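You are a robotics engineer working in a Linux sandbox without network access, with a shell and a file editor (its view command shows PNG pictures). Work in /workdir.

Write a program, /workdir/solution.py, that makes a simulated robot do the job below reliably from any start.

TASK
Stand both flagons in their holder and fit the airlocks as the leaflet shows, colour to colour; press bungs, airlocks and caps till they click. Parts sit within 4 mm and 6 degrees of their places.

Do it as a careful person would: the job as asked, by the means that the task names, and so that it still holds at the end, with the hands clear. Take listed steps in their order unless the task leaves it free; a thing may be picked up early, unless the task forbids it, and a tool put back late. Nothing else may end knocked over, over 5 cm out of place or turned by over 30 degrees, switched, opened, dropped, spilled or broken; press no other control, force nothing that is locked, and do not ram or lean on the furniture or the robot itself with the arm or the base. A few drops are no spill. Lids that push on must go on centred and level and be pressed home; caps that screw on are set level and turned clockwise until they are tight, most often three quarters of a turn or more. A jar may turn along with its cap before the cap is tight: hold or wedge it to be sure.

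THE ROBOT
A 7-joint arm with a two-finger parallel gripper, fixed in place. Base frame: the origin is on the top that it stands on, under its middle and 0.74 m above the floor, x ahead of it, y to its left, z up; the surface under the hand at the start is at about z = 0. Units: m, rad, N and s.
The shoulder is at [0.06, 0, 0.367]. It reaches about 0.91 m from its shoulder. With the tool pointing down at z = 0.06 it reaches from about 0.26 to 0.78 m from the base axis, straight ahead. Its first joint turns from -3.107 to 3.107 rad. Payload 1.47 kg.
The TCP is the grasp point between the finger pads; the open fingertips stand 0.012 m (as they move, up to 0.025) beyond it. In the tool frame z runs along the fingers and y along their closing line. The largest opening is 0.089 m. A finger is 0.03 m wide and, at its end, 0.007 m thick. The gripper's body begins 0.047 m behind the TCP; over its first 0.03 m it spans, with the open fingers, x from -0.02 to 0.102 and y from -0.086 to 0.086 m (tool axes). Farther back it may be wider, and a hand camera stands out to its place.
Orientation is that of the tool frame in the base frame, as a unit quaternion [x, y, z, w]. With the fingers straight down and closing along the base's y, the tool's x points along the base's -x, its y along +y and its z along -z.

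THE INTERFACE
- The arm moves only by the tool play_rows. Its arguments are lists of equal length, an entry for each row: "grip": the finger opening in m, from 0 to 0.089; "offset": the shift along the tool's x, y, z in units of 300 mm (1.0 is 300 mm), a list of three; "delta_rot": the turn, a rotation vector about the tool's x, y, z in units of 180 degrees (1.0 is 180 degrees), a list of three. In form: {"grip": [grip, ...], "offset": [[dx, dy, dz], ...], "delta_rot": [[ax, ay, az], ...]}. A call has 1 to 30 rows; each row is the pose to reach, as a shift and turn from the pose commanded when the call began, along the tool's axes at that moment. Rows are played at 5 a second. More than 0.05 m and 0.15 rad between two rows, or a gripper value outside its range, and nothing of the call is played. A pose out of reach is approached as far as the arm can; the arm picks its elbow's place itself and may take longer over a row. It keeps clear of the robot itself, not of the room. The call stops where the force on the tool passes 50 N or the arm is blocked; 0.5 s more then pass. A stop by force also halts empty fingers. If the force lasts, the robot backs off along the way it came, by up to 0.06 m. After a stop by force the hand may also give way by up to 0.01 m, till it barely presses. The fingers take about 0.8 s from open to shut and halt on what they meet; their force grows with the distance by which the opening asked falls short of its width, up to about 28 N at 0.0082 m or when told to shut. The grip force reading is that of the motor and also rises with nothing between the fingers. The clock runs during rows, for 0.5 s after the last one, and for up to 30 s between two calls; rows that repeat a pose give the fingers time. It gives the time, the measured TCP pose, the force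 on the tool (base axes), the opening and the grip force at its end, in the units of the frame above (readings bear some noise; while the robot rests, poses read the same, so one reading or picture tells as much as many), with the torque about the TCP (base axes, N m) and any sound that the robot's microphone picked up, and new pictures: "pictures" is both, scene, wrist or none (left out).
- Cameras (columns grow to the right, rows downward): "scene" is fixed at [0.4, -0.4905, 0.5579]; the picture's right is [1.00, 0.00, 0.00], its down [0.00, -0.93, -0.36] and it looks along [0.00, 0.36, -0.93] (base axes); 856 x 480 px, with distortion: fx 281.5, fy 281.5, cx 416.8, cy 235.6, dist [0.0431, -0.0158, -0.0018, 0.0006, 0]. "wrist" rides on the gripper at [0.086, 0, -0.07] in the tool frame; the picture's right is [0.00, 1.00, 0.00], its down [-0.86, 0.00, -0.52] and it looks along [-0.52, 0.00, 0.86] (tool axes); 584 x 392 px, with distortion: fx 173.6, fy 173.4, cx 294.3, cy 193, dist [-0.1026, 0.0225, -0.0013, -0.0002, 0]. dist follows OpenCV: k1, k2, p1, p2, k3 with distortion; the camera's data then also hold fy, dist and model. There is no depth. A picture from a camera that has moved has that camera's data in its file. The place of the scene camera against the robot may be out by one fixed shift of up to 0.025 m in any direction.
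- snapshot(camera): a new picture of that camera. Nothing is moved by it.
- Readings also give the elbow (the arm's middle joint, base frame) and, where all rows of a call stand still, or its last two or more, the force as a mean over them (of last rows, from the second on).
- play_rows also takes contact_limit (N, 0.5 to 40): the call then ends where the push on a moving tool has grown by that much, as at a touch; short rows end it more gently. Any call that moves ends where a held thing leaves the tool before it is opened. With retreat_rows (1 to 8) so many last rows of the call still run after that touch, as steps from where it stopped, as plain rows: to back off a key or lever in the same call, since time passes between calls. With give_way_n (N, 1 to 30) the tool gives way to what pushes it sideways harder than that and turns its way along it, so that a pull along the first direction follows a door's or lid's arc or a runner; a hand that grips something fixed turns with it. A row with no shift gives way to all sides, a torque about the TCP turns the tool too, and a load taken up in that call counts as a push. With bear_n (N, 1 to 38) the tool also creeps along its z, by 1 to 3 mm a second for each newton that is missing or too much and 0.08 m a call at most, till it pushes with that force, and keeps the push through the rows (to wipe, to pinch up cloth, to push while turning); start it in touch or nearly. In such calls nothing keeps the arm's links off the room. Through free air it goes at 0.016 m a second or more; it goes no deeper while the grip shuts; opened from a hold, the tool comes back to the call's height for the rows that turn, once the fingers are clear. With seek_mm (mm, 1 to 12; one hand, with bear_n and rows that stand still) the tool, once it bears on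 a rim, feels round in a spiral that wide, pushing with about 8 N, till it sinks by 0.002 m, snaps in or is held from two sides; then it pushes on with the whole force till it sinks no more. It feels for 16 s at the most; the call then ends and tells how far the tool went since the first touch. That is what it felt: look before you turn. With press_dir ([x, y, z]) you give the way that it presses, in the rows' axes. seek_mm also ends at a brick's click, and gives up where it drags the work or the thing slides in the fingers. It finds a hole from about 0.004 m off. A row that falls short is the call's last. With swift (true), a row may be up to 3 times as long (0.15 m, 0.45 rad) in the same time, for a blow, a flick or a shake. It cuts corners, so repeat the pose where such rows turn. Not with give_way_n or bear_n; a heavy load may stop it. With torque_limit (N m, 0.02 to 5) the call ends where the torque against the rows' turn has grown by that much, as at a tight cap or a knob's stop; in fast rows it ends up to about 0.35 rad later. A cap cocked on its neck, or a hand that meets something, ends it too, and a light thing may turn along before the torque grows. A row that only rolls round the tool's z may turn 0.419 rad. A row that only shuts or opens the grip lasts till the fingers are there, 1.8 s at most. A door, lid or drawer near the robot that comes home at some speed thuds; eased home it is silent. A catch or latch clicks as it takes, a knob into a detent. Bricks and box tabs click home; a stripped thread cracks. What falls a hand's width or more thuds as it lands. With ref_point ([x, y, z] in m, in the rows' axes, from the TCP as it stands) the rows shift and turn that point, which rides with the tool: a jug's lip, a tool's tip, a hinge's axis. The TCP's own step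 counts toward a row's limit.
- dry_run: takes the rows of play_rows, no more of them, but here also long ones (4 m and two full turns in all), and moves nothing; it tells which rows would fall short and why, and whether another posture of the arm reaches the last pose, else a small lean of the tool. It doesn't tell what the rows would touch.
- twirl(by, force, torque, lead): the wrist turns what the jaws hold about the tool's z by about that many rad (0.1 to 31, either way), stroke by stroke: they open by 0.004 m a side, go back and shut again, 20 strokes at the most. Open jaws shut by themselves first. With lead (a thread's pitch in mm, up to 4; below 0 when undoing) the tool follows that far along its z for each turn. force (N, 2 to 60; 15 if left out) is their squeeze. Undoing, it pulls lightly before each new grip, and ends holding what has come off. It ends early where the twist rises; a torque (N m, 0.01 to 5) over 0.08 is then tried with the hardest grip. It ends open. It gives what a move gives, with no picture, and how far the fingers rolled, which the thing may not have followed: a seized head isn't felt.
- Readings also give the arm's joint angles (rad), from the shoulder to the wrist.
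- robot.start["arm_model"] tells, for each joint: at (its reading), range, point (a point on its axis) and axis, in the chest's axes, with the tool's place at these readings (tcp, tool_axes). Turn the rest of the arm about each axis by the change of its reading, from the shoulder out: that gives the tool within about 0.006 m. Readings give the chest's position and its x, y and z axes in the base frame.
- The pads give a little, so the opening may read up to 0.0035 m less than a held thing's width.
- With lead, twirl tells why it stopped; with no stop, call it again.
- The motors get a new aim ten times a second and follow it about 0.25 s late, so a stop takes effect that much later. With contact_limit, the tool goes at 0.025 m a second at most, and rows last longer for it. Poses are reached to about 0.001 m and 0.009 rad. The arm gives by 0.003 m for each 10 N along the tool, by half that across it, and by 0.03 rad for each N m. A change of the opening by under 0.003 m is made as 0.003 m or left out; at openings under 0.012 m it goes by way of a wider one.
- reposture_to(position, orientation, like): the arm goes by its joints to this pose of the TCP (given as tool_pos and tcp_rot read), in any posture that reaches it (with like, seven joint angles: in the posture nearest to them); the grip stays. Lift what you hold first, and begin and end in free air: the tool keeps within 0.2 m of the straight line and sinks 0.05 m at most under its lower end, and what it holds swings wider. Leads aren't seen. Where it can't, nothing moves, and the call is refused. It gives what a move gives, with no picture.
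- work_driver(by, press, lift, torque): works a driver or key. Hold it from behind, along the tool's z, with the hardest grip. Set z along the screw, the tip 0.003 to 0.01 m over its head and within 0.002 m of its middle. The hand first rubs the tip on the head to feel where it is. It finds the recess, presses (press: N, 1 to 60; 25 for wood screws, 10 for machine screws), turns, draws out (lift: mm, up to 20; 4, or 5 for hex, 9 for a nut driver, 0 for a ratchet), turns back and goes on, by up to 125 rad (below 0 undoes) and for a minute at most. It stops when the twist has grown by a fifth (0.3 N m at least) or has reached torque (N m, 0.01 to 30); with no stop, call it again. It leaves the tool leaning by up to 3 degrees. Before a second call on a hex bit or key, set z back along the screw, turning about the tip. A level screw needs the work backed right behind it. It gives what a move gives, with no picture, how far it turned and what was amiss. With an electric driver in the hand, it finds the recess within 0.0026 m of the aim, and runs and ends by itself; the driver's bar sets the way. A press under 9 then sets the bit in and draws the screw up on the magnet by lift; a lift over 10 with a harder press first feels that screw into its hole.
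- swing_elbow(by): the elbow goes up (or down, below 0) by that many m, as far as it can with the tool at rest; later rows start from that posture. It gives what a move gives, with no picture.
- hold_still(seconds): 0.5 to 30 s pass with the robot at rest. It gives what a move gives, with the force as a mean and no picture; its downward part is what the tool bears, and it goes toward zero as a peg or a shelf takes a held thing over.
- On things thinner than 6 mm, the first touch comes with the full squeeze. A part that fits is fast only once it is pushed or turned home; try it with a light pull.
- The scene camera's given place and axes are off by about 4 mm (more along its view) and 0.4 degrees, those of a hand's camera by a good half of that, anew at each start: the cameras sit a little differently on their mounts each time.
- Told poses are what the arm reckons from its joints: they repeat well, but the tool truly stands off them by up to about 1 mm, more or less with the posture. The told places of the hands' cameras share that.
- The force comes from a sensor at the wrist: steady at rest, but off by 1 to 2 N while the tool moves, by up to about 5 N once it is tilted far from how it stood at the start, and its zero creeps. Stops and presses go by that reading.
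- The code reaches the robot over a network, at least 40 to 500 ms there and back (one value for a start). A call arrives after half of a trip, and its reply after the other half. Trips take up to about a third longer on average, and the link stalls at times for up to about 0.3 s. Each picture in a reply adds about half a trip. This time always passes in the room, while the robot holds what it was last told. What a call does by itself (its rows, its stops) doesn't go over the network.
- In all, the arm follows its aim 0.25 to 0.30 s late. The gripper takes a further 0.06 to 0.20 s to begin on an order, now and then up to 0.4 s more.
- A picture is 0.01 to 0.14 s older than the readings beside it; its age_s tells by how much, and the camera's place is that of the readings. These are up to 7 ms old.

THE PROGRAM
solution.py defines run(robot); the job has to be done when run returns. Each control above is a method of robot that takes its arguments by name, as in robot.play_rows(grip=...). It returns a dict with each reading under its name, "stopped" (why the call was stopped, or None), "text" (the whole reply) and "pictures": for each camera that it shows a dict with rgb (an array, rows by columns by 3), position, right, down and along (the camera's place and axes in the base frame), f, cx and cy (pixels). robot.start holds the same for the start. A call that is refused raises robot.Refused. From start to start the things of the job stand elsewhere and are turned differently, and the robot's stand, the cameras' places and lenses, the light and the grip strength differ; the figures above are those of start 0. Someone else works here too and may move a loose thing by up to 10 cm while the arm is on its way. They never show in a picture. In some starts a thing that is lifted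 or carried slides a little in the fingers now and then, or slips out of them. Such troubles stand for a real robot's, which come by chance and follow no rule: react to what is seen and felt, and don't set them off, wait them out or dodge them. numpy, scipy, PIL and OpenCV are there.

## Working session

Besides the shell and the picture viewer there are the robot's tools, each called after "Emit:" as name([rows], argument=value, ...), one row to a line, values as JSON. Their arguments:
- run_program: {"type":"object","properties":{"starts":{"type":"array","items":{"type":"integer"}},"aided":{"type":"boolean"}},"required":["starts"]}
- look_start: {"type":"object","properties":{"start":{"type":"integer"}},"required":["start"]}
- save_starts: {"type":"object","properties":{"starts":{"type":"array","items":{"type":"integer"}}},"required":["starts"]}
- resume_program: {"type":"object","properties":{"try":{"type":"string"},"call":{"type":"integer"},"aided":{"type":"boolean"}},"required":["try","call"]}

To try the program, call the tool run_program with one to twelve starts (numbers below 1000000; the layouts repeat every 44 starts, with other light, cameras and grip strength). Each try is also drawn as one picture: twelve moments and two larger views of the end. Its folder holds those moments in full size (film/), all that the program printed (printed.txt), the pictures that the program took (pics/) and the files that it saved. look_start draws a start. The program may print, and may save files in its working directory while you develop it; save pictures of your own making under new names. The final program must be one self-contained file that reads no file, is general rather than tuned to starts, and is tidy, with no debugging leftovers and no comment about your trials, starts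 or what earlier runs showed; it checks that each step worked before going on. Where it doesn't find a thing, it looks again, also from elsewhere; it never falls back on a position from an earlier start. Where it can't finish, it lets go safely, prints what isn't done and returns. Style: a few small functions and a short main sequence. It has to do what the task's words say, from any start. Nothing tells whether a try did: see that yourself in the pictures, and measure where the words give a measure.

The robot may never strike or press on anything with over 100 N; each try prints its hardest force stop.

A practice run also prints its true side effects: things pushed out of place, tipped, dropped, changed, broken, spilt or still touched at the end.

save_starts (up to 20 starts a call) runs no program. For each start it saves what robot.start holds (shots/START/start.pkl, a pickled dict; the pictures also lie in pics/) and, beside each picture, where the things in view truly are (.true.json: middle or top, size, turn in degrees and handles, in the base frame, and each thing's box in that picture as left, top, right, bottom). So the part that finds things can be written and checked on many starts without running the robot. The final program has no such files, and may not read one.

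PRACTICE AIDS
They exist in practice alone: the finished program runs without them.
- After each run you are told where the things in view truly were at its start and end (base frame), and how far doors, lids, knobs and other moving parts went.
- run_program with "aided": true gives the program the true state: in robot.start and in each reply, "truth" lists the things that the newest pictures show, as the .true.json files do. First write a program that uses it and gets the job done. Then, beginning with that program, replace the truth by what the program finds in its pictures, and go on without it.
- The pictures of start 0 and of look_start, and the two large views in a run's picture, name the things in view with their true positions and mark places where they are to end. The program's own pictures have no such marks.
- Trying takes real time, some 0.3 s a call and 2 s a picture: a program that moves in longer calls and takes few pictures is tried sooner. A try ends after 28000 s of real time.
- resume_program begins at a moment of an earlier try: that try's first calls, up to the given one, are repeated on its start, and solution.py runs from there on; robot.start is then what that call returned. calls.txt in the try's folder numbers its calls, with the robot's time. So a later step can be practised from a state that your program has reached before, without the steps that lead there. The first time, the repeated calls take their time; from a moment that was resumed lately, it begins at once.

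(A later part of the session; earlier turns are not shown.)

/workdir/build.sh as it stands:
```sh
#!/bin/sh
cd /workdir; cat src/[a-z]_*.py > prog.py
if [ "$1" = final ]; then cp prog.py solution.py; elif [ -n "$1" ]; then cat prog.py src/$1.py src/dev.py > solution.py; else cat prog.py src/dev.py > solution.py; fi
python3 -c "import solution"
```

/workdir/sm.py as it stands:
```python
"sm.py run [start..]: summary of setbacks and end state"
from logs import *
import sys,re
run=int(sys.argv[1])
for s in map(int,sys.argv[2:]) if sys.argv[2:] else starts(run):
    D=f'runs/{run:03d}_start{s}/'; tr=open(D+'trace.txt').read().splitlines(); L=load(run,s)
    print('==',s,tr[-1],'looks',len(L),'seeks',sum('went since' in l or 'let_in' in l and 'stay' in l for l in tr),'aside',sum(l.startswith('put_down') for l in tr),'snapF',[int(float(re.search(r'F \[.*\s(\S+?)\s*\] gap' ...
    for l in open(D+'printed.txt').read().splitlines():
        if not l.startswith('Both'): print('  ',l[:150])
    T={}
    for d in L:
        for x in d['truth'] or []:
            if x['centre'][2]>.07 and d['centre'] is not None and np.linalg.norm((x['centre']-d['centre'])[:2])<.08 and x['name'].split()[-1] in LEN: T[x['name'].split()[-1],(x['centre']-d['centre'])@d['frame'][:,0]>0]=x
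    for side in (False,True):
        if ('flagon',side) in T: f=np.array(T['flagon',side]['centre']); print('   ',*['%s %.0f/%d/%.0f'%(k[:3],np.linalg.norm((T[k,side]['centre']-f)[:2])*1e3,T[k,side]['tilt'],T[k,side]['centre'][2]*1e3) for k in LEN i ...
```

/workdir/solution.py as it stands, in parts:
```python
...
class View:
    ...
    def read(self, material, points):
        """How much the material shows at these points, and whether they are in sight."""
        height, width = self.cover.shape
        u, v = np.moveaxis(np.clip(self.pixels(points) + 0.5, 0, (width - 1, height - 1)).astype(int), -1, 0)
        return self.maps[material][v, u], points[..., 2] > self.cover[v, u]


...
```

Emit:
run_program(starts=[134878,731060,598662,163922,744452,451243,339116,714883,429669,893193,942493,377581], aided=true)

```text
start 134878: the program ran to its end; ended at 950 s after 471 calls; force stops 0; side effects: none; picture: runs/049_start134878/film.png
truly, at the start (base frame, m): flower brew flagon middle [0.396, -0.042, 0.068], turned -3.0 degrees; airlock bell middle [0.587, -0.504, 0.016], turned 73.0 degrees; root brew flagon middle [0.379, -0.515, 0.068], turned 127.0 degrees; airlock bell middle [0.101, -0.296, 0.016], turned 148.0 degrees; yellow bung middle [0.571, -0.331, 0.014], turned -163.0 degrees; yellow airlock middle [0.502, -0.445, 0.017], turned -75.0 degrees; yellow airlock cap middle [0.503, -0.279, 0.006], turned -59.0 degrees; red bung middle [0.184, -0.243, 0.014], turned -29.0 degrees; red airlock middle [0.519, -0.334, 0.017], turned -41.0 degrees; red airlock cap middle [0.49, -0.141, 0.006], turned -168.0 degrees; airlock block middle [0.278, -0.373, 0.017], turned 135.0 degrees; airlock leaflet middle [0.12, -0.518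, 0.133], turned 135.0 degrees; leaf blotter middle [0.604, -0.586, 0.016], turned -135.0 degrees
truly, at the end (base frame, m): flower brew flagon middle [0.41, -0.329, 0.08], turned 108.0 degrees; airlock bell middle [0.323, -0.241, 0.196], turned 165.0 degrees; root brew flagon middle [0.322, -0.241, 0.08], turned 135.0 degrees; airlock bell middle [0.411, -0.329, 0.196], turned 148.0 degrees; yellow bung middle [0.41, -0.329, 0.147], turned 165.0 degrees; yellow airlock middle [0.41, -0.329, 0.177], turned -119.0 degrees; yellow airlock cap middle [0.41, -0.329, 0.212], turned -82.0 degrees; red bung middle [0.322, -0.241, 0.147], turned -30.0 degrees; red airlock middle [0.322, -0.241, 0.177], turned -16.0 degrees; red airlock cap middle [0.322, -0.241, 0.212], turned -159.0 degrees; airlock block middle [0.278, -0.373, 0.017], turned 135.0 degrees; airlock leaflet middle [0.12, -0.518, 0.133], turned 135.0 degrees
Setback: the yellow flagon did not come up (stopped in row 5: the held thing left the tool; the commanded pose is now the measured one).
Setback: the red airlock did not come up (stopped in row 5: the held thing left the tool; the commanded pose is now the measured one).
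Both flagons stand in the holder with their airlocks fitted.

start 731060: the program ran to its end; ended at 579 s after 313 calls; force stops 0; side effects: none; picture: runs/049_start731060/film.png
truly, at the start (base frame, m): flower brew flagon middle [0.085, -0.208, 0.068], turned 80.0 degrees; airlock bell middle [0.378, -0.687, 0.016], turned 60.0 degrees; root brew flagon middle [0.366, -0.392, 0.068], turned 82.0 degrees; airlock bell middle [0.174, -0.023, 0.016], turned -180.0 degrees; yellow bung middle [0.107, -0.585, 0.014], turned 141.0 degrees; yellow airlock middle [0.305, -0.183, 0.017], turned -81.0 degrees; yellow airlock cap middle [0.262, -0.657, 0.006], turned -21.0 degrees; red bung middle [0.353, -0.517, 0.014], turned -120.0 degrees; red airlock middle [0.267, -0.652, 0.028], turned -95.0 degrees; red airlock cap middle [0.381, -0.242, 0.006], turned -62.0 degrees; airlock leaflet middle [-0.126, -0.414, 0.133], turned 90.0 degrees; airlock block middle [0.083, -0.41, 0.017], turned 90.0 degrees; leaf blotter middle [0.163, -0.792, 0.016], turned 180.0 degrees
truly, at the end (base frame, m): flower brew flagon middle [0.208, -0.471, 0.08], turned 155.0 degrees; root brew flagon middle [0.208, -0.349, 0.08], turned 52.0 degrees; yellow bung middle [0.208, -0.471, 0.147], turned 133.0 degrees; yellow airlock middle [0.208, -0.471, 0.177], turned 30.0 degrees; yellow airlock cap middle [0.208, -0.471, 0.212], turned -65.0 degrees; red bung middle [0.208, -0.349, 0.147], turned -83.0 degrees; red airlock middle [0.208, -0.349, 0.177], turned -150.0 degrees; red airlock cap middle [0.208, -0.349, 0.212], turned -112.0 degrees; airlock block middle [0.083, -0.41, 0.017], turned 90.0 degrees; airlock leaflet middle [-0.126, -0.414,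 0.133], turned 90.0 degrees
Both flagons stand in the holder with their airlocks fitted.

start 598662: the program ran to its end; ended at 669 s after 336 calls; force stops 0; side effects: none; picture: runs/049_start598662/film.png
truly, at the start (base frame, m): flower brew flagon middle [0.378, -0.043, 0.068], turned -41.0 degrees; airlock bell middle [0.468, -0.143, 0.016], turned 129.0 degrees; root brew flagon middle [0.346, -0.423, 0.068], turned 155.0 degrees; airlock bell middle [0.202, -0.02, 0.016], turned 105.0 degrees; yellow bung middle [0.585, -0.282, 0.014], turned -161.0 degrees; yellow airlock middle [0.471, -0.251, 0.017], turned 125.0 degrees; yellow airlock cap middle [0.403, -0.332, 0.006], turned 55.0 degrees; red bung middle [0.309, 0.062, 0.014], turned 35.0 degrees; red airlock middle [0.372, -0.222, 0.033], turned 93.0 degrees; red airlock cap middle [0.162, -0.279, 0.006], turned 41.0 degrees
truly, at the end (base frame, m): flower brew flagon middle [0.374, -0.223, 0.08], turned -63.0 degrees; root brew flagon middle [0.287, -0.134, 0.08], turned 136.0 degrees; yellow bung middle [0.374, -0.223, 0.147], turned 153.0 degrees; yellow airlock middle [0.374, -0.223, 0.177], turned 73.0 degrees; yellow airlock cap middle [0.374, -0.223, 0.212], turned 93.0 degrees; red bung middle [0.287, -0.134, 0.147], turned 21.0 degrees; red airlock middle [0.287, -0.134, 0.177], turned -121.0 degrees; red airlock cap middle [0.287, -0.134, 0.212], turned -17.0 degrees; airlock block middle [0.242, -0.267, 0.017], turned 135.0 degrees; airlock leaflet middle [0.109, -0.438, 0.133], turned 135.0 degrees
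Both flagons stand in the holder with their airlocks fitted.

start 163922: the program ran to its end; ended at 714 s after 369 calls; force stops 0; side effects: none; picture: runs/049_start163922/film.png
truly, at the start (base frame, m): flower brew flagon middle [0.198, -0.201, 0.068], turned 98.0 degrees; airlock bell middle [0.098, -0.714, 0.016], turned 121.0 degrees; root brew flagon middle [0.067, -0.59, 0.068], turned 1.0 degrees; airlock bell middle [0.326, -0.28, 0.016], turned 173.0 degrees; yellow bung middle [0.412, -0.58, 0.014], turned -45.0 degrees; yellow airlock middle [0.035, -0.366, 0.017], turned -122.0 degrees; yellow airlock cap middle [0.319, -0.475, 0.006], turned -130.0 degrees; red bung middle [0.324, -0.186, 0.014], turned 127.0 degrees; red airlock middle [0.272, -0.688, 0.017], turned -66.0 degrees; red airlock cap middle [0.102, -0.275, 0.006], turned 106.0 degrees
truly, at the end (base frame, m): flower brew flagon middle [0.207, -0.473, 0.08], turned 23.0 degrees; airlock bell middle [0.208, -0.348, 0.196], turned -149.0 degrees; root brew flagon middle [0.207, -0.349, 0.08], turned -13.0 degrees; airlock bell middle [0.207, -0.473, 0.196], turned 110.0 degrees; yellow bung middle [0.207, -0.473, 0.147], turned -96.0 degrees; yellow airlock middle [0.207, -0.473, 0.177], turned -174.0 degrees; yellow airlock cap middle [0.207, -0.473, 0.212], turned -152.0 degrees; red bung middle [0.207, -0.349, 0.147], turned 67.0 degrees; red airlock middle [0.207, -0.349, 0.177], turned 15.0 degrees; red airlock cap middle [0.207, -0.349, 0.212], turned 78.0 degrees; airlock block middle [0.083, -0.431, 0.017], turned 89.0 degrees; airlock leaflet middle [-0.121, -0.41, 0.133], turned 90.0 degrees
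Both flagons stand in the holder with their airlocks fitted.

start 744452: the program ran to its end; ended at 738 s after 347 calls; force stops 0; side effects: none; picture: runs/049_start744452/film.png
truly, at the start (base frame, m): flower brew flagon middle [0.424, -0.054, 0.068], turned -162.0 degrees; airlock bell middle [0.734, 0.325, 0.016], turned 51.0 degrees; root brew flagon middle [0.689, 0.157, 0.068], turned -86.0 degrees; airlock bell middle [0.297, 0.226, 0.016], turned -90.0 degrees; yellow bung middle [0.566, 0.326, 0.014], turned 104.0 degrees; yellow airlock middle [0.438, 0.27, 0.017], turned -151.0 degrees; yellow airlock cap middle [0.638, 0.362, 0.006], turned 4.0 degrees; red bung middle [0.202, 0.096, 0.014], turned 80.0 degrees; red airlock middle [0.351, 0.09, 0.016], turned -136.0 degrees; red airlock cap middle [0.359, 0.248, 0.006], turned 64.0 degrees; airlock block middle [0.585, 0.066, 0.017], turned -135.0 degrees
truly, at the end (base frame, m): flower brew flagon middle [0.539, 0.199, 0.08], turned -106.0 degrees; airlock bell middle [0.453, 0.109, 0.196], turned 107.0 degrees; root brew flagon middle [0.451, 0.11, 0.08], turned -139.0 degrees; airlock bell middle [0.541, 0.199, 0.196], turned -166.0 degrees; yellow bung middle [0.539, 0.199, 0.147], turned 75.0 degrees; yellow airlock middle [0.539, 0.199, 0.177], turned 89.0 degrees; yellow airlock cap middle [0.539, 0.199, 0.212], turned -41.0 degrees; red bung middle [0.451, 0.11, 0.147], turned 3.0 degrees; red airlock middle [0.451, 0.11, 0.177], turned 165.0 degrees; red airlock cap middle [0.451, 0.11, 0.212], turned 64.0 degrees; airlock block middle [0.585, 0.066, 0.017], turned -135.0 degrees; airlock leaflet middle [0.728, -0.079, 0.133], turned -137.0 degrees
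Setback: the yellow airlock did not come up (stopped in row 5: the held thing left the tool; the commanded pose is now the measured one).
Both flagons stand in the holder with their airlocks fitted.

start 451243: the program ran to its end; ended at 726 s after 346 calls; force stops 0; side effects: none; picture: runs/049_start451243/film.png
truly, at the start (base frame, m): flower brew flagon middle [0.678, -0.459, 0.068], turned -159.0 degrees; airlock bell middle [0.179, -0.186, 0.016], turned -97.0 degrees; root brew flagon middle [0.352, 0.042, 0.068], turned 60.0 degrees; airlock bell middle [0.386, -0.189, 0.016], turned 78.0 degrees; yellow bung middle [0.384, 0.205, 0.014], turned 66.0 degrees; yellow airlock middle [0.523, -0.119, 0.029], turned -37.0 degrees; yellow airlock cap middle [0.316, -0.156, 0.006], turned -12.0 degrees; red bung middle [0.357, -0.308, 0.014], turned -132.0 degrees; red airlock middle [0.48, 0.06, 0.017], turned 32.0 degrees; red airlock cap middle [0.469, -0.233, 0.006], turned 179.0 degrees; leaf blotter middle [0.244, 0.162, 0.016], turned 45.0 degrees; short slatted rest middle [0.214, 0.192, 0.007], turned -45.0 degrees; airlock block middle [0.571, -0.052, 0.017], turned -45.0 degrees; corrugated card middle [0.183, 0.223, 0.016], turned 45.0 degrees; airlock leaflet middle [0.771, 0.016, 0.133], turned -39.0 degrees
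truly, at the end (base frame, m): flower brew flagon middle [0.438, -0.097, 0.08], turned 164.0 degrees; airlock bell middle [0.44, -0.096, 0.196], turned 0.0 degrees; root brew flagon middle [0.527, -0.183, 0.08], turned 60.0 degrees; airlock bell middle [0.527, -0.184, 0.196], turned 119.0 degrees; yellow bung middle [0.438, -0.097, 0.147], turned -24.0 degrees; yellow airlock middle [0.438, -0.097, 0.177], turned -89.0 degrees; yellow airlock cap middle [0.438, -0.097, 0.212], turned 3.0 degrees; red bung middle [0.527, -0.183, 0.147], turned -89.0 degrees; red airlock middle [0.527, -0.183, 0.177], turned -115.0 degrees; red airlock cap middle [0.527, -0.183, 0.212], turned 179.0 degrees; airlock block middle [0.571, -0.052, 0.017], turned -45.0 degrees; airlock leaflet middle [0.771, 0.016, 0.133], turned -39.0 degrees
Both flagons stand in the holder with their airlocks fitted.

start 339116: the program ran to its end; ended at 728 s after 363 calls; force stops 0; side effects: none; picture: runs/049_start339116/film.png
truly, at the start (base frame, m): flower brew flagon middle [0.375, -0.103, 0.068], turned -132.0 degrees; airlock bell middle [0.559, 0.229, 0.016], turned 167.0 degrees; root brew flagon middle [0.299, 0.169, 0.068], turned -95.0 degrees; airlock bell middle [0.237, 0.019, 0.016], turned 97.0 degrees; yellow bung middle [0.636, 0.282, 0.014], turned -60.0 degrees; yellow airlock middle [0.584, -0.022, 0.017], turned 73.0 degrees; yellow airlock cap middle [0.735, 0.133, 0.006], turned -150.0 degrees; red bung middle [0.28, -0.071, 0.014], turned -67.0 degrees; red airlock middle [0.667, 0.083, 0.017], turned -15.0 degrees; red airlock cap middle [0.205, 0.124, 0.006], turned -119.0 degrees; airlock block middle [0.514, -0.005, 0.017], turned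 -135.0 degrees; leaf blotter middle [0.728, 0.322, 0.016], turned -45.0 degrees
truly, at the end (base frame, m): flower brew flagon middle [0.47, 0.126, 0.08], turned -117.0 degrees; airlock bell middle [0.381, 0.04, 0.196], turned 89.0 degrees; root brew flagon middle [0.381, 0.04, 0.08], turned -94.0 degrees; airlock bell middle [0.472, 0.126, 0.196], turned 79.0 degrees; yellow bung middle [0.47, 0.126, 0.147], turned -60.0 degrees; yellow airlock middle [0.47, 0.126, 0.177], turned 105.0 degrees; yellow airlock cap middle [0.47, 0.126, 0.212], turned -135.0 degrees; red bung middle [0.381, 0.04, 0.147], turned -75.0 degrees; red airlock middle [0.381, 0.04, 0.177], turned 102.0 degrees; red airlock cap middle [0.381, 0.04, 0.212], turned -81.0 degrees; airlock block middle [0.514, -0.005, 0.017], turned -135.0 degrees; airlock leaflet middle [0.658, -0.149, 0.133], turned -135.0 degrees
Setback: the red flagon is not where it was.
Both flagons stand in the holder with their airlocks fitted.

start 714883: the program ran to its end; ended at 795 s after 388 calls; force stops 0; side effects: none; picture: runs/049_start714883/film.png
truly, at the start (base frame, m): flower brew flagon middle [0.294, 0.258, 0.068], turned -103.0 degrees; airlock bell middle [0.38, 0.561, 0.016], turned -148.0 degrees; root brew flagon middle [0.107, 0.534, 0.068], turned 177.0 degrees; airlock bell middle [0.381, 0.304, 0.016], turned 41.0 degrees; yellow bung middle [0.126, 0.631, 0.014], turned 135.0 degrees; yellow airlock middle [0.268, 0.409, 0.049], turned 142.0 degrees; yellow airlock cap middle [0.323, 0.718, 0.006], turned 71.0 degrees; red bung middle [0.101, 0.307, 0.014], turned 18.0 degrees; red airlock middle [0.256, 0.655, 0.017], turned 42.0 degrees; red airlock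 cap middle [0.187, 0.231, 0.006], turned -116.0 degrees; airlock block middle [0.367, 0.46, 0.017], turned -90.0 degrees
truly, at the end (base frame, m): flower brew flagon middle [0.242, 0.523, 0.08], turned -28.0 degrees; airlock bell middle [0.244, 0.523, 0.196], turned -165.0 degrees; root brew flagon middle [0.242, 0.397, 0.08], turned 135.0 degrees; yellow bung middle [0.242, 0.523, 0.147], turned 105.0 degrees; yellow airlock middle [0.242, 0.523, 0.177], turned 118.0 degrees; yellow airlock cap middle [0.242, 0.523, 0.212], turned 116.0 degrees; red bung middle [0.242, 0.397, 0.147], turned -15.0 degrees; red airlock middle [0.242, 0.397, 0.177], turned 43.0 degrees; red airlock cap middle [0.242, 0.397, 0.212], turned -131.0 degrees; airlock block middle [0.367, 0.46, 0.017], turned -90.0 degrees; airlock leaflet middle [0.546, 0.34, 0.133], turned -83.0 degrees
Setback: the yellow flagon is not where it was.
Both flagons stand in the holder with their airlocks fitted.

start 429669: the program ran to its end; ended at 636 s after 323 calls; force stops 0; side effects: none; picture: runs/049_start429669/film.png
truly, at the start (base frame, m): flower brew flagon middle [0.192, -0.111, 0.068], turned 53.0 degrees; airlock bell middle [0.116, -0.732, 0.016], turned -60.0 degrees; root brew flagon middle [-0.008, -0.713, 0.068], turned 3.0 degrees; airlock bell middle [0.28, -0.531, 0.016], turned -106.0 degrees; yellow bung middle [0.091, -0.449, 0.014], turned -8.0 degrees; yellow airlock middle [0.014, -0.581, 0.017], turned 52.0 degrees; yellow airlock cap middle [0.123, -0.623, 0.006], turned -56.0 degrees; red bung middle [0.226, -0.375, 0.014], turned 82.0 degrees; red airlock middle [0.134, -0.292, 0.017], turned 114.0 degrees; red airlock cap middle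 [0.258, -0.283, 0.006], turned 162.0 degrees; airlock block middle [0.033, -0.46, 0.017], turned 90.0 degrees
truly, at the end (base frame, m): flower brew flagon middle [0.159, -0.523, 0.08], turned -66.0 degrees; airlock bell middle [0.159, -0.4, 0.196], turned 10.0 degrees; root brew flagon middle [0.158, -0.399, 0.08], turned -35.0 degrees; airlock bell middle [0.159, -0.524, 0.196], turned -97.0 degrees; yellow bung middle [0.159, -0.523, 0.147], turned -8.0 degrees; yellow airlock middle [0.159, -0.523, 0.177], turned 15.0 degrees; yellow airlock cap middle [0.159, -0.523, 0.212], turned -25.0 degrees; red bung middle [0.158, -0.399, 0.147], turned 69.0 degrees; red airlock middle [0.158, -0.399, 0.177], turned 44.0 degrees; red airlock cap middle [0.158, -0.399, 0.212], turned 177.0 degrees; airlock block middle [0.033, -0.46, 0.017], turned 90.0 degrees; airlock leaflet middle [-0.162, -0.509, 0.133], turned 89.0 degrees
Both flagons stand in the holder with their airlocks fitted.

start 893193: the program ran to its end; ended at 627 s after 340 calls; force stops 0; side effects: none; picture: runs/049_start893193/film.png
truly, at the start (base frame, m): flower brew flagon middle [0.049, -0.255, 0.068], turned 111.0 degrees; airlock bell middle [0.294, -0.558, 0.016], turned -18.0 degrees; root brew flagon middle [0.057, -0.71, 0.068], turned -59.0 degrees; airlock bell middle [0.278, -0.46, 0.016], turned -1.0 degrees; yellow bung middle [0.349, -0.677, 0.014], turned -52.0 degrees; yellow airlock middle [-0.07, -0.559, 0.017], turned -166.0 degrees; yellow airlock cap middle [0.345, -0.519, 0.006], turned 18.0 degrees; red bung middle [0.238, -0.398, 0.014], turned -91.0 degrees; red airlock middle [0.253, -0.544, 0.017], turned -164.0 degrees; red airlock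 cap middle [-0.006, -0.35, 0.006], turned 167.0 degrees; airlock block middle [-0.017, -0.46, 0.017], turned 90.0 degrees
truly, at the end (base frame, m): flower brew flagon middle [0.108, -0.523, 0.08], turned 66.0 degrees; root brew flagon middle [0.107, -0.398, 0.08], turned -108.0 degrees; yellow bung middle [0.108, -0.523, 0.147], turned -98.0 degrees; yellow airlock middle [0.108, -0.523, 0.177], turned -173.0 degrees; yellow airlock cap middle [0.108, -0.523, 0.212], turned 22.0 degrees; red bung middle [0.107, -0.398, 0.147], turned -121.0 degrees; red airlock middle [0.107, -0.398, 0.177], turned 88.0 degrees; red airlock cap middle [0.107, -0.398, 0.212], turned -140.0 degrees; airlock block middle [-0.017, -0.46, 0.017], turned 90.0 degrees; airlock leaflet middle [-0.233, -0.458, 0.133], turned 91.0 degrees
Both flagons stand in the holder with their airlocks fitted.

start 942493: the program ran to its end; ended at 793 s after 370 calls; force stops 0; side effects: none; picture: runs/049_start942493/film.png
truly, at the start (base frame, m): flower brew flagon middle [0.388, -0.294, 0.068], turned -108.0 degrees; airlock bell middle [0.302, -0.693, 0.016], turned 175.0 degrees; root brew flagon middle [0.078, -0.594, 0.068], turned -89.0 degrees; airlock bell middle [0.304, -0.368, 0.016], turned 63.0 degrees; yellow bung middle [0.235, -0.637, 0.014], turned 61.0 degrees; yellow airlock middle [0.14, -0.394, 0.017], turned 180.0 degrees; yellow airlock cap middle [0.363, -0.498, 0.006], turned -79.0 degrees; red bung middle [0.259, -0.235, 0.014], turned -18.0 degrees; red airlock middle [0.189, -0.494, 0.049], turned -38.0 degrees; red airlock cap middle [0.139, -0.197, 0.006], turned 94.0 degrees; airlock block middle [0.097, -0.412, 0.017], turned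 94.0 degrees; airlock leaflet middle [-0.105, -0.373, 0.133], turned 88.0 degrees; leaf blotter middle [0.163, -0.792, 0.016], turned -180.0 degrees; short slatted rest middle [0.163, -0.835, 0.007], turned 90.0 degrees
truly, at the end (base frame, m): flower brew flagon middle [0.208, -0.473, 0.08], turned -116.0 degrees; root brew flagon middle [0.208, -0.348, 0.08], turned -111.0 degrees; airlock bell middle [0.208, -0.348, 0.196], turned 29.0 degrees; yellow bung middle [0.208, -0.473, 0.147], turned 30.0 degrees; yellow airlock middle [0.208, -0.473, 0.177], turned 123.0 degrees; yellow airlock cap middle [0.208, -0.473, 0.212], turned -113.0 degrees; red bung middle [0.208, -0.348, 0.147], turned -63.0 degrees; red airlock middle [0.208, -0.348, 0.177], turned -28.0 degrees; red airlock cap middle [0.208, -0.348, 0.212], turned 73.0 degrees; airlock block middle [0.097, -0.412, 0.017], turned 94.0 degrees; airlock leaflet middle [-0.105, -0.373, 0.133], turned 88.0 degrees
Both flagons stand in the holder with their airlocks fitted.

start 377581: the program ran to its end; ended at 675 s after 345 calls; force stops 0; side effects: none; picture: runs/049_start377581/film.png
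truly, at the start (base frame, m): flower brew flagon middle [0.246, -0.266, 0.068], turned -154.0 degrees; airlock bell middle [0.639, -0.271, 0.016], turned 75.0 degrees; root brew flagon middle [0.729, -0.37, 0.068], turned 36.0 degrees; airlock bell middle [0.392, -0.049, 0.016], turned -137.0 degrees; yellow bung middle [0.461, -0.429, 0.014], turned -18.0 degrees; yellow airlock middle [0.37, -0.087, 0.017], turned -72.0 degrees; yellow airlock cap middle [0.657, -0.151, 0.006], turned 71.0 degrees; red bung middle [0.145, -0.23, 0.014], turned 66.0 degrees; red airlock middle [0.732, -0.137, 0.017], turned -75.0 degrees; red airlock cap middle [0.327, -0.422, 0.006], turned -161.0 degrees; airlock block middle [0.46, -0.367, 0.017], turned -180.0 degrees; airlock leaflet middle [0.472, -0.582, 0.133], turned 180.0 degrees
truly, at the end (base frame, m): flower brew flagon middle [0.522, -0.243, 0.08], turned -86.0 degrees; airlock bell middle [0.399, -0.243, 0.196], turned 61.0 degrees; root brew flagon middle [0.399, -0.243, 0.08], turned -38.0 degrees; airlock bell middle [0.522, -0.242, 0.196], turned 152.0 degrees; yellow bung middle [0.522, -0.243, 0.147], turned -2.0 degrees; yellow airlock middle [0.522, -0.243, 0.177], turned -31.0 degrees; yellow airlock cap middle [0.522, -0.243, 0.212], turned 79.0 degrees; red bung middle [0.399, -0.243, 0.147], turned 142.0 degrees; red airlock middle [0.399, -0.243, 0.177], turned -136.0 degrees; red airlock cap middle [0.399, -0.243, 0.212], turned -146.0 degrees; airlock block middle [0.46, -0.367, 0.017], turned -180.0 degrees; airlock leaflet middle [0.472, -0.582, 0.133], turned 180.0 degrees
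Both flagons stand in the holder with their airlocks fitted.
```

```bash
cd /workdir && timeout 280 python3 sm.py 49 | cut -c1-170
```

```text
== 134878 real 1488 cpu 171 looks 88 seeks 8 aside 3 snapF [19, 18, 28, 19, 18, 24]
   Setback: the yellow flagon did not come up (stopped in row 5: the held thing left the tool; the commanded pose is now the measured one).
   Setback: the red airlock did not come up (stopped in row 5: the held thing left the tool; the commanded pose is now the measured one).
    fla 0/0/80 bun 0/0/147 air 0/0/177 bel 1/0/196 cap 0/0/212
    fla 0/0/80 bun 0/0/147 air 0/0/177 bel 1/0/196 cap 0/0/212
== 163922 real 1202 cpu 113 looks 65 seeks 5 aside 2 snapF [22, 17, 29, 16, 25, 20]
    fla 0/0/80 bun 0/0/147 air 0/0/177 bel 0/0/196 cap 0/0/212
    fla 0/0/80 bun 0/0/147 air 0/0/177 bel 1/0/196 cap 0/0/212
== 339116 real 1240 cpu 130 looks 65 seeks 5 aside 1 snapF [31, 21, 22, 25, 30, 13]
   Setback: the red flagon is not where it was.
    fla 0/0/80 bun 0/0/147 air 0/0/177 bel 2/0/196 cap 0/0/212
    fla 0/0/80 bun 0/0/147 air 0/0/177 bel 0/0/196 cap 0/0/212
== 377581 real 1120 cpu 92 looks 60 seeks 6 aside 1 snapF [23, 26, 26, 26, 16, 22]
    fla 0/0/80 bun 0/0/147 air 0/0/177 bel 1/0/196 cap 0/0/212
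    fla 0/0/80 bun 0/0/147 air 0/0/177 bel 0/0/196 cap 0/0/212
== 429669 real 1095 cpu 100 looks 55 seeks 5 aside 0 snapF [25, 17, 20, 4, 19, 23]
    fla 0/0/80 bun 0/0/147 air 0/0/177 bel 1/0/196 cap 0/0/212
    fla 0/0/80 bun 0/0/147 air 0/0/177 bel 1/0/196 cap 0/0/212
== 451243 real 1227 cpu 127 looks 60 seeks 3 aside 1 snapF [25, 17, 21, 20, 19, 14]
    fla 0/0/80 bun 0/0/147 air 0/0/177 bel 2/0/196 cap 0/0/212
    fla 0/0/80 bun 0/0/147 air 0/0/177 bel 1/0/196 cap 0/0/212
== 598662 real 1173 cpu 116 looks 60 seeks 5 aside 1 snapF [23, 21, 30, 17, 15, 18]
    fla 0/0/80 bun 0/0/147 air 0/0/177 bel 2/0/196 cap 0/0/212
    fla 0/0/80 bun 0/0/147 air 0/0/177 bel 1/0/196 cap 0/0/212
== 714883 real 1360 cpu 141 looks 70 seeks 9 aside 2 snapF [20, 32, 21, 26, 18, 16]
   Setback: the yellow flagon is not where it was.
    fla 0/0/80 bun 0/0/147 air 0/0/177 bel 2/0/196 cap 0/0/212
    fla 0/0/80 bun 0/0/147 air 0/0/177 bel 1/0/196 cap 0/0/212
== 731060 real 971 cpu 79 looks 55 seeks 2 aside 0 snapF [22, 21, 23, 25, 18, 15]
    fla 0/0/80 bun 0/0/147 air 0/0/177 bel 1/0/196 cap 0/0/212
    fla 0/0/80 bun 0/0/147 air 0/0/177 bel 0/0/196 cap 0/0/212
== 744452 real 1143 cpu 87 looks 60 seeks 6 aside 0 snapF [21, 24, 22, 23, 21, 16]
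   Setback: the yellow airlock did not come up (stopped in row 5: the held thing left the tool; the commanded pose is now the measured one).
    fla 0/0/80 bun 0/0/147 air 0/0/177 bel 2/0/196 cap 0/0/212
    fla 0/0/80 bun 0/0/147 air 0/0/177 bel 2/0/196 cap 0/0/212
== 893193 real 1076 cpu 95 looks 60 seeks 7 aside 1 snapF [15, 19, 16, 25, 24, 16]
    fla 0/0/80 bun 0/0/147 air 0/0/177 bel 1/0/196 cap 0/0/212
    fla 0/0/80 bun 0/0/147 air 0/0/177 bel 1/0/196 cap 0/0/212
== 942493 real 1304 cpu 135 looks 65 seeks 2 aside 2 snapF [25, 24, 26, 20, 20, 21]
    fla 0/0/80 bun 0/0/147 air 0/0/177 bel 2/0/196 cap 0/0/212
    fla 0/0/80 bun 0/0/147 air 0/0/177 bel 0/0/196 cap 0/0/212
```

```bash
cd /workdir && cat t8.py; timeout 280 python3 t8.py 49 | cut -c1-200 | tail -30
```

```text
from logs import *
import sys
for run in map(int,sys.argv[1:]):
  for s in starts(run):
    L=load(run,s); tr=open(f'runs/{run:03d}_start{s}/trace.txt').read()
    for k in (0,1):
        o=[]
        for i,d in enumerate(L):
            if d['centre'] is None: continue
            c=rings_of(d)[k].foot; t=[x for x in d['truth'] or [] if np.linalg.norm((x['centre']-c)[:2])<.01]
            b=[x for x in t if 'bell' in x['name'] and x['centre'][2]<.2]; a=[x for x in t if x['name'].endswith('flagon')]
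            if b and a:
                m='%.1f/%d'%(np.linalg.norm(np.subtract(b[0]['centre'],a[0]['centre'])[:2])*1e3,b[0]['tilt'])
                if not o or o[-1].split(':')[1]!=m: o.append(f"{d['tag'][0][:4]}{len(d['done'])}{d['tag'][1][:2]}:{m}")
        if o: print(run,s,k,*o)
49 134878 0 insp6fi:1.0/0
49 134878 1 insp7fi:1.0/0
49 163922 0 insp6fi:0.0/0 insp8pr:1.0/0 insp8fi:0.0/0
49 163922 1 insp7fi:1.4/0
49 339116 0 insp6fi:2.0/0
49 339116 1 insp7fi:0.0/0
49 377581 0 insp6fi:1.0/0
49 377581 1 insp7fi:1.0/0 insp9fi:0.0/0
49 429669 0 insp6fi:0.0/0 insp8fi:1.0/0
49 429669 1 insp7fi:1.4/0
49 451243 0 insp6fi:1.4/0 insp8fi:2.2/0
49 451243 1 insp7fi:1.0/0
49 598662 0 insp6fi:1.4/0 insp8fi:2.2/0
49 598662 1 insp7fi:1.0/0
49 714883 0 insp6fi:1.4/0 insp8fi:2.0/0
49 714883 1 insp7fi:1.4/0 insp9fi:1.0/0
49 731060 0 insp6fi:1.0/0
49 731060 1 insp7fi:0.0/0
49 744452 0 insp6fi:1.4/0 insp8fi:2.0/0
49 744452 1 insp7fi:2.2/0
49 893193 0 insp6fi:1.0/0
49 893193 1 insp7fi:1.0/0
49 942493 0 insp6fi:1.0/0 insp8fi:2.2/0
49 942493 1 insp7fi:0.0/0
```

```bash
cd /workdir && ./build.sh final && cp solution.py final_run50.py && wc -l solution.py && echo "long lines: $(awk 'length>120' solution.py | wc -l)" && (python3 -m pyflakes solution.py 2>&1 | head) ; grep -n -i -E "open\(|pickle|truth|np\.load|imread|imwrite|\bstart [0-9]|trial|run [0-9]|debug|TODO" solution.py; grep -n "#" solution.py | cut -c1-140; grep -n "print(" solution.py | cut -c1-140; python3 - <<'E'
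import ast,re,random,glob
src=open('solution.py').read(); t=ast.parse(src)
names=[n.name for n in ast.walk(t) if isinstance(n,(ast.FunctionDef,ast.ClassDef))]+[x.id for n in t.body if isinstance(n,ast.Assign) for g in n.targets for x in ast.walk(g) if isinstance(x,ast.Name)]
print('unused:',[n for n in names if len(re.findall(r'\b'+n+r'\b',src))<2])
used={int(f.split('start')[1]) for f in glob.glob('runs/*_start*')}
r=random.SystemRandom(); out=[]
while len(out)<12:
    s=r.randrange(1000,1000000)
    if s not in used and s%44 not in [o%44 for o in out]: out.append(s)
print(out,[s%44 for s in out])
E
```

```text
1451 solution.py
long lines: 0
python3.13: No module named pyflakes
20:# Every part is round. A band is: from height, to height, outer radius at those two, inner radius (mm), material.
33:# A point on each part's axis that shows one material from every side: its height (mm) and that material.
43:# ---------------------------------------------------------------- geometry
186:# ---------------------------------------------------------------- seeing
501:# ---------------------------------------------------------------- the arm
508:# For each joint: about how far the hand goes for a turn of one radian, and the most that it turns in one move.
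607:# ---------------------------------------------------------------- the workplace
612:# Height of each part's foot when it is home, safely inside, and at the mouth that it enters. In the leaflet's order.
770:# ---------------------------------------------------------------- finding things
1044:# ---------------------------------------------------------------- taking and putting
1046:# Where the pads may sit on each part: from height, to height, and the width there. The spare holds only move it.
1362:# ---------------------------------------------------------------- the job
1435:            print(f"Setback: {trouble}.")
1447:        print("Both flagons stand in the holder with their airlocks fitted.")
1449:        print(f"Stopped after {trouble}. Not done:", ", ".join(map(str, cell.parts[len(cell.done):])))
unused: ['run', '__str__']
[765705, 965252, 574479, 903431, 155132, 952635, 77591, 595595, 34368, 849250, 664817, 538337] [17, 24, 15, 23, 32, 35, 19, 11, 4, 6, 21, 41]
```

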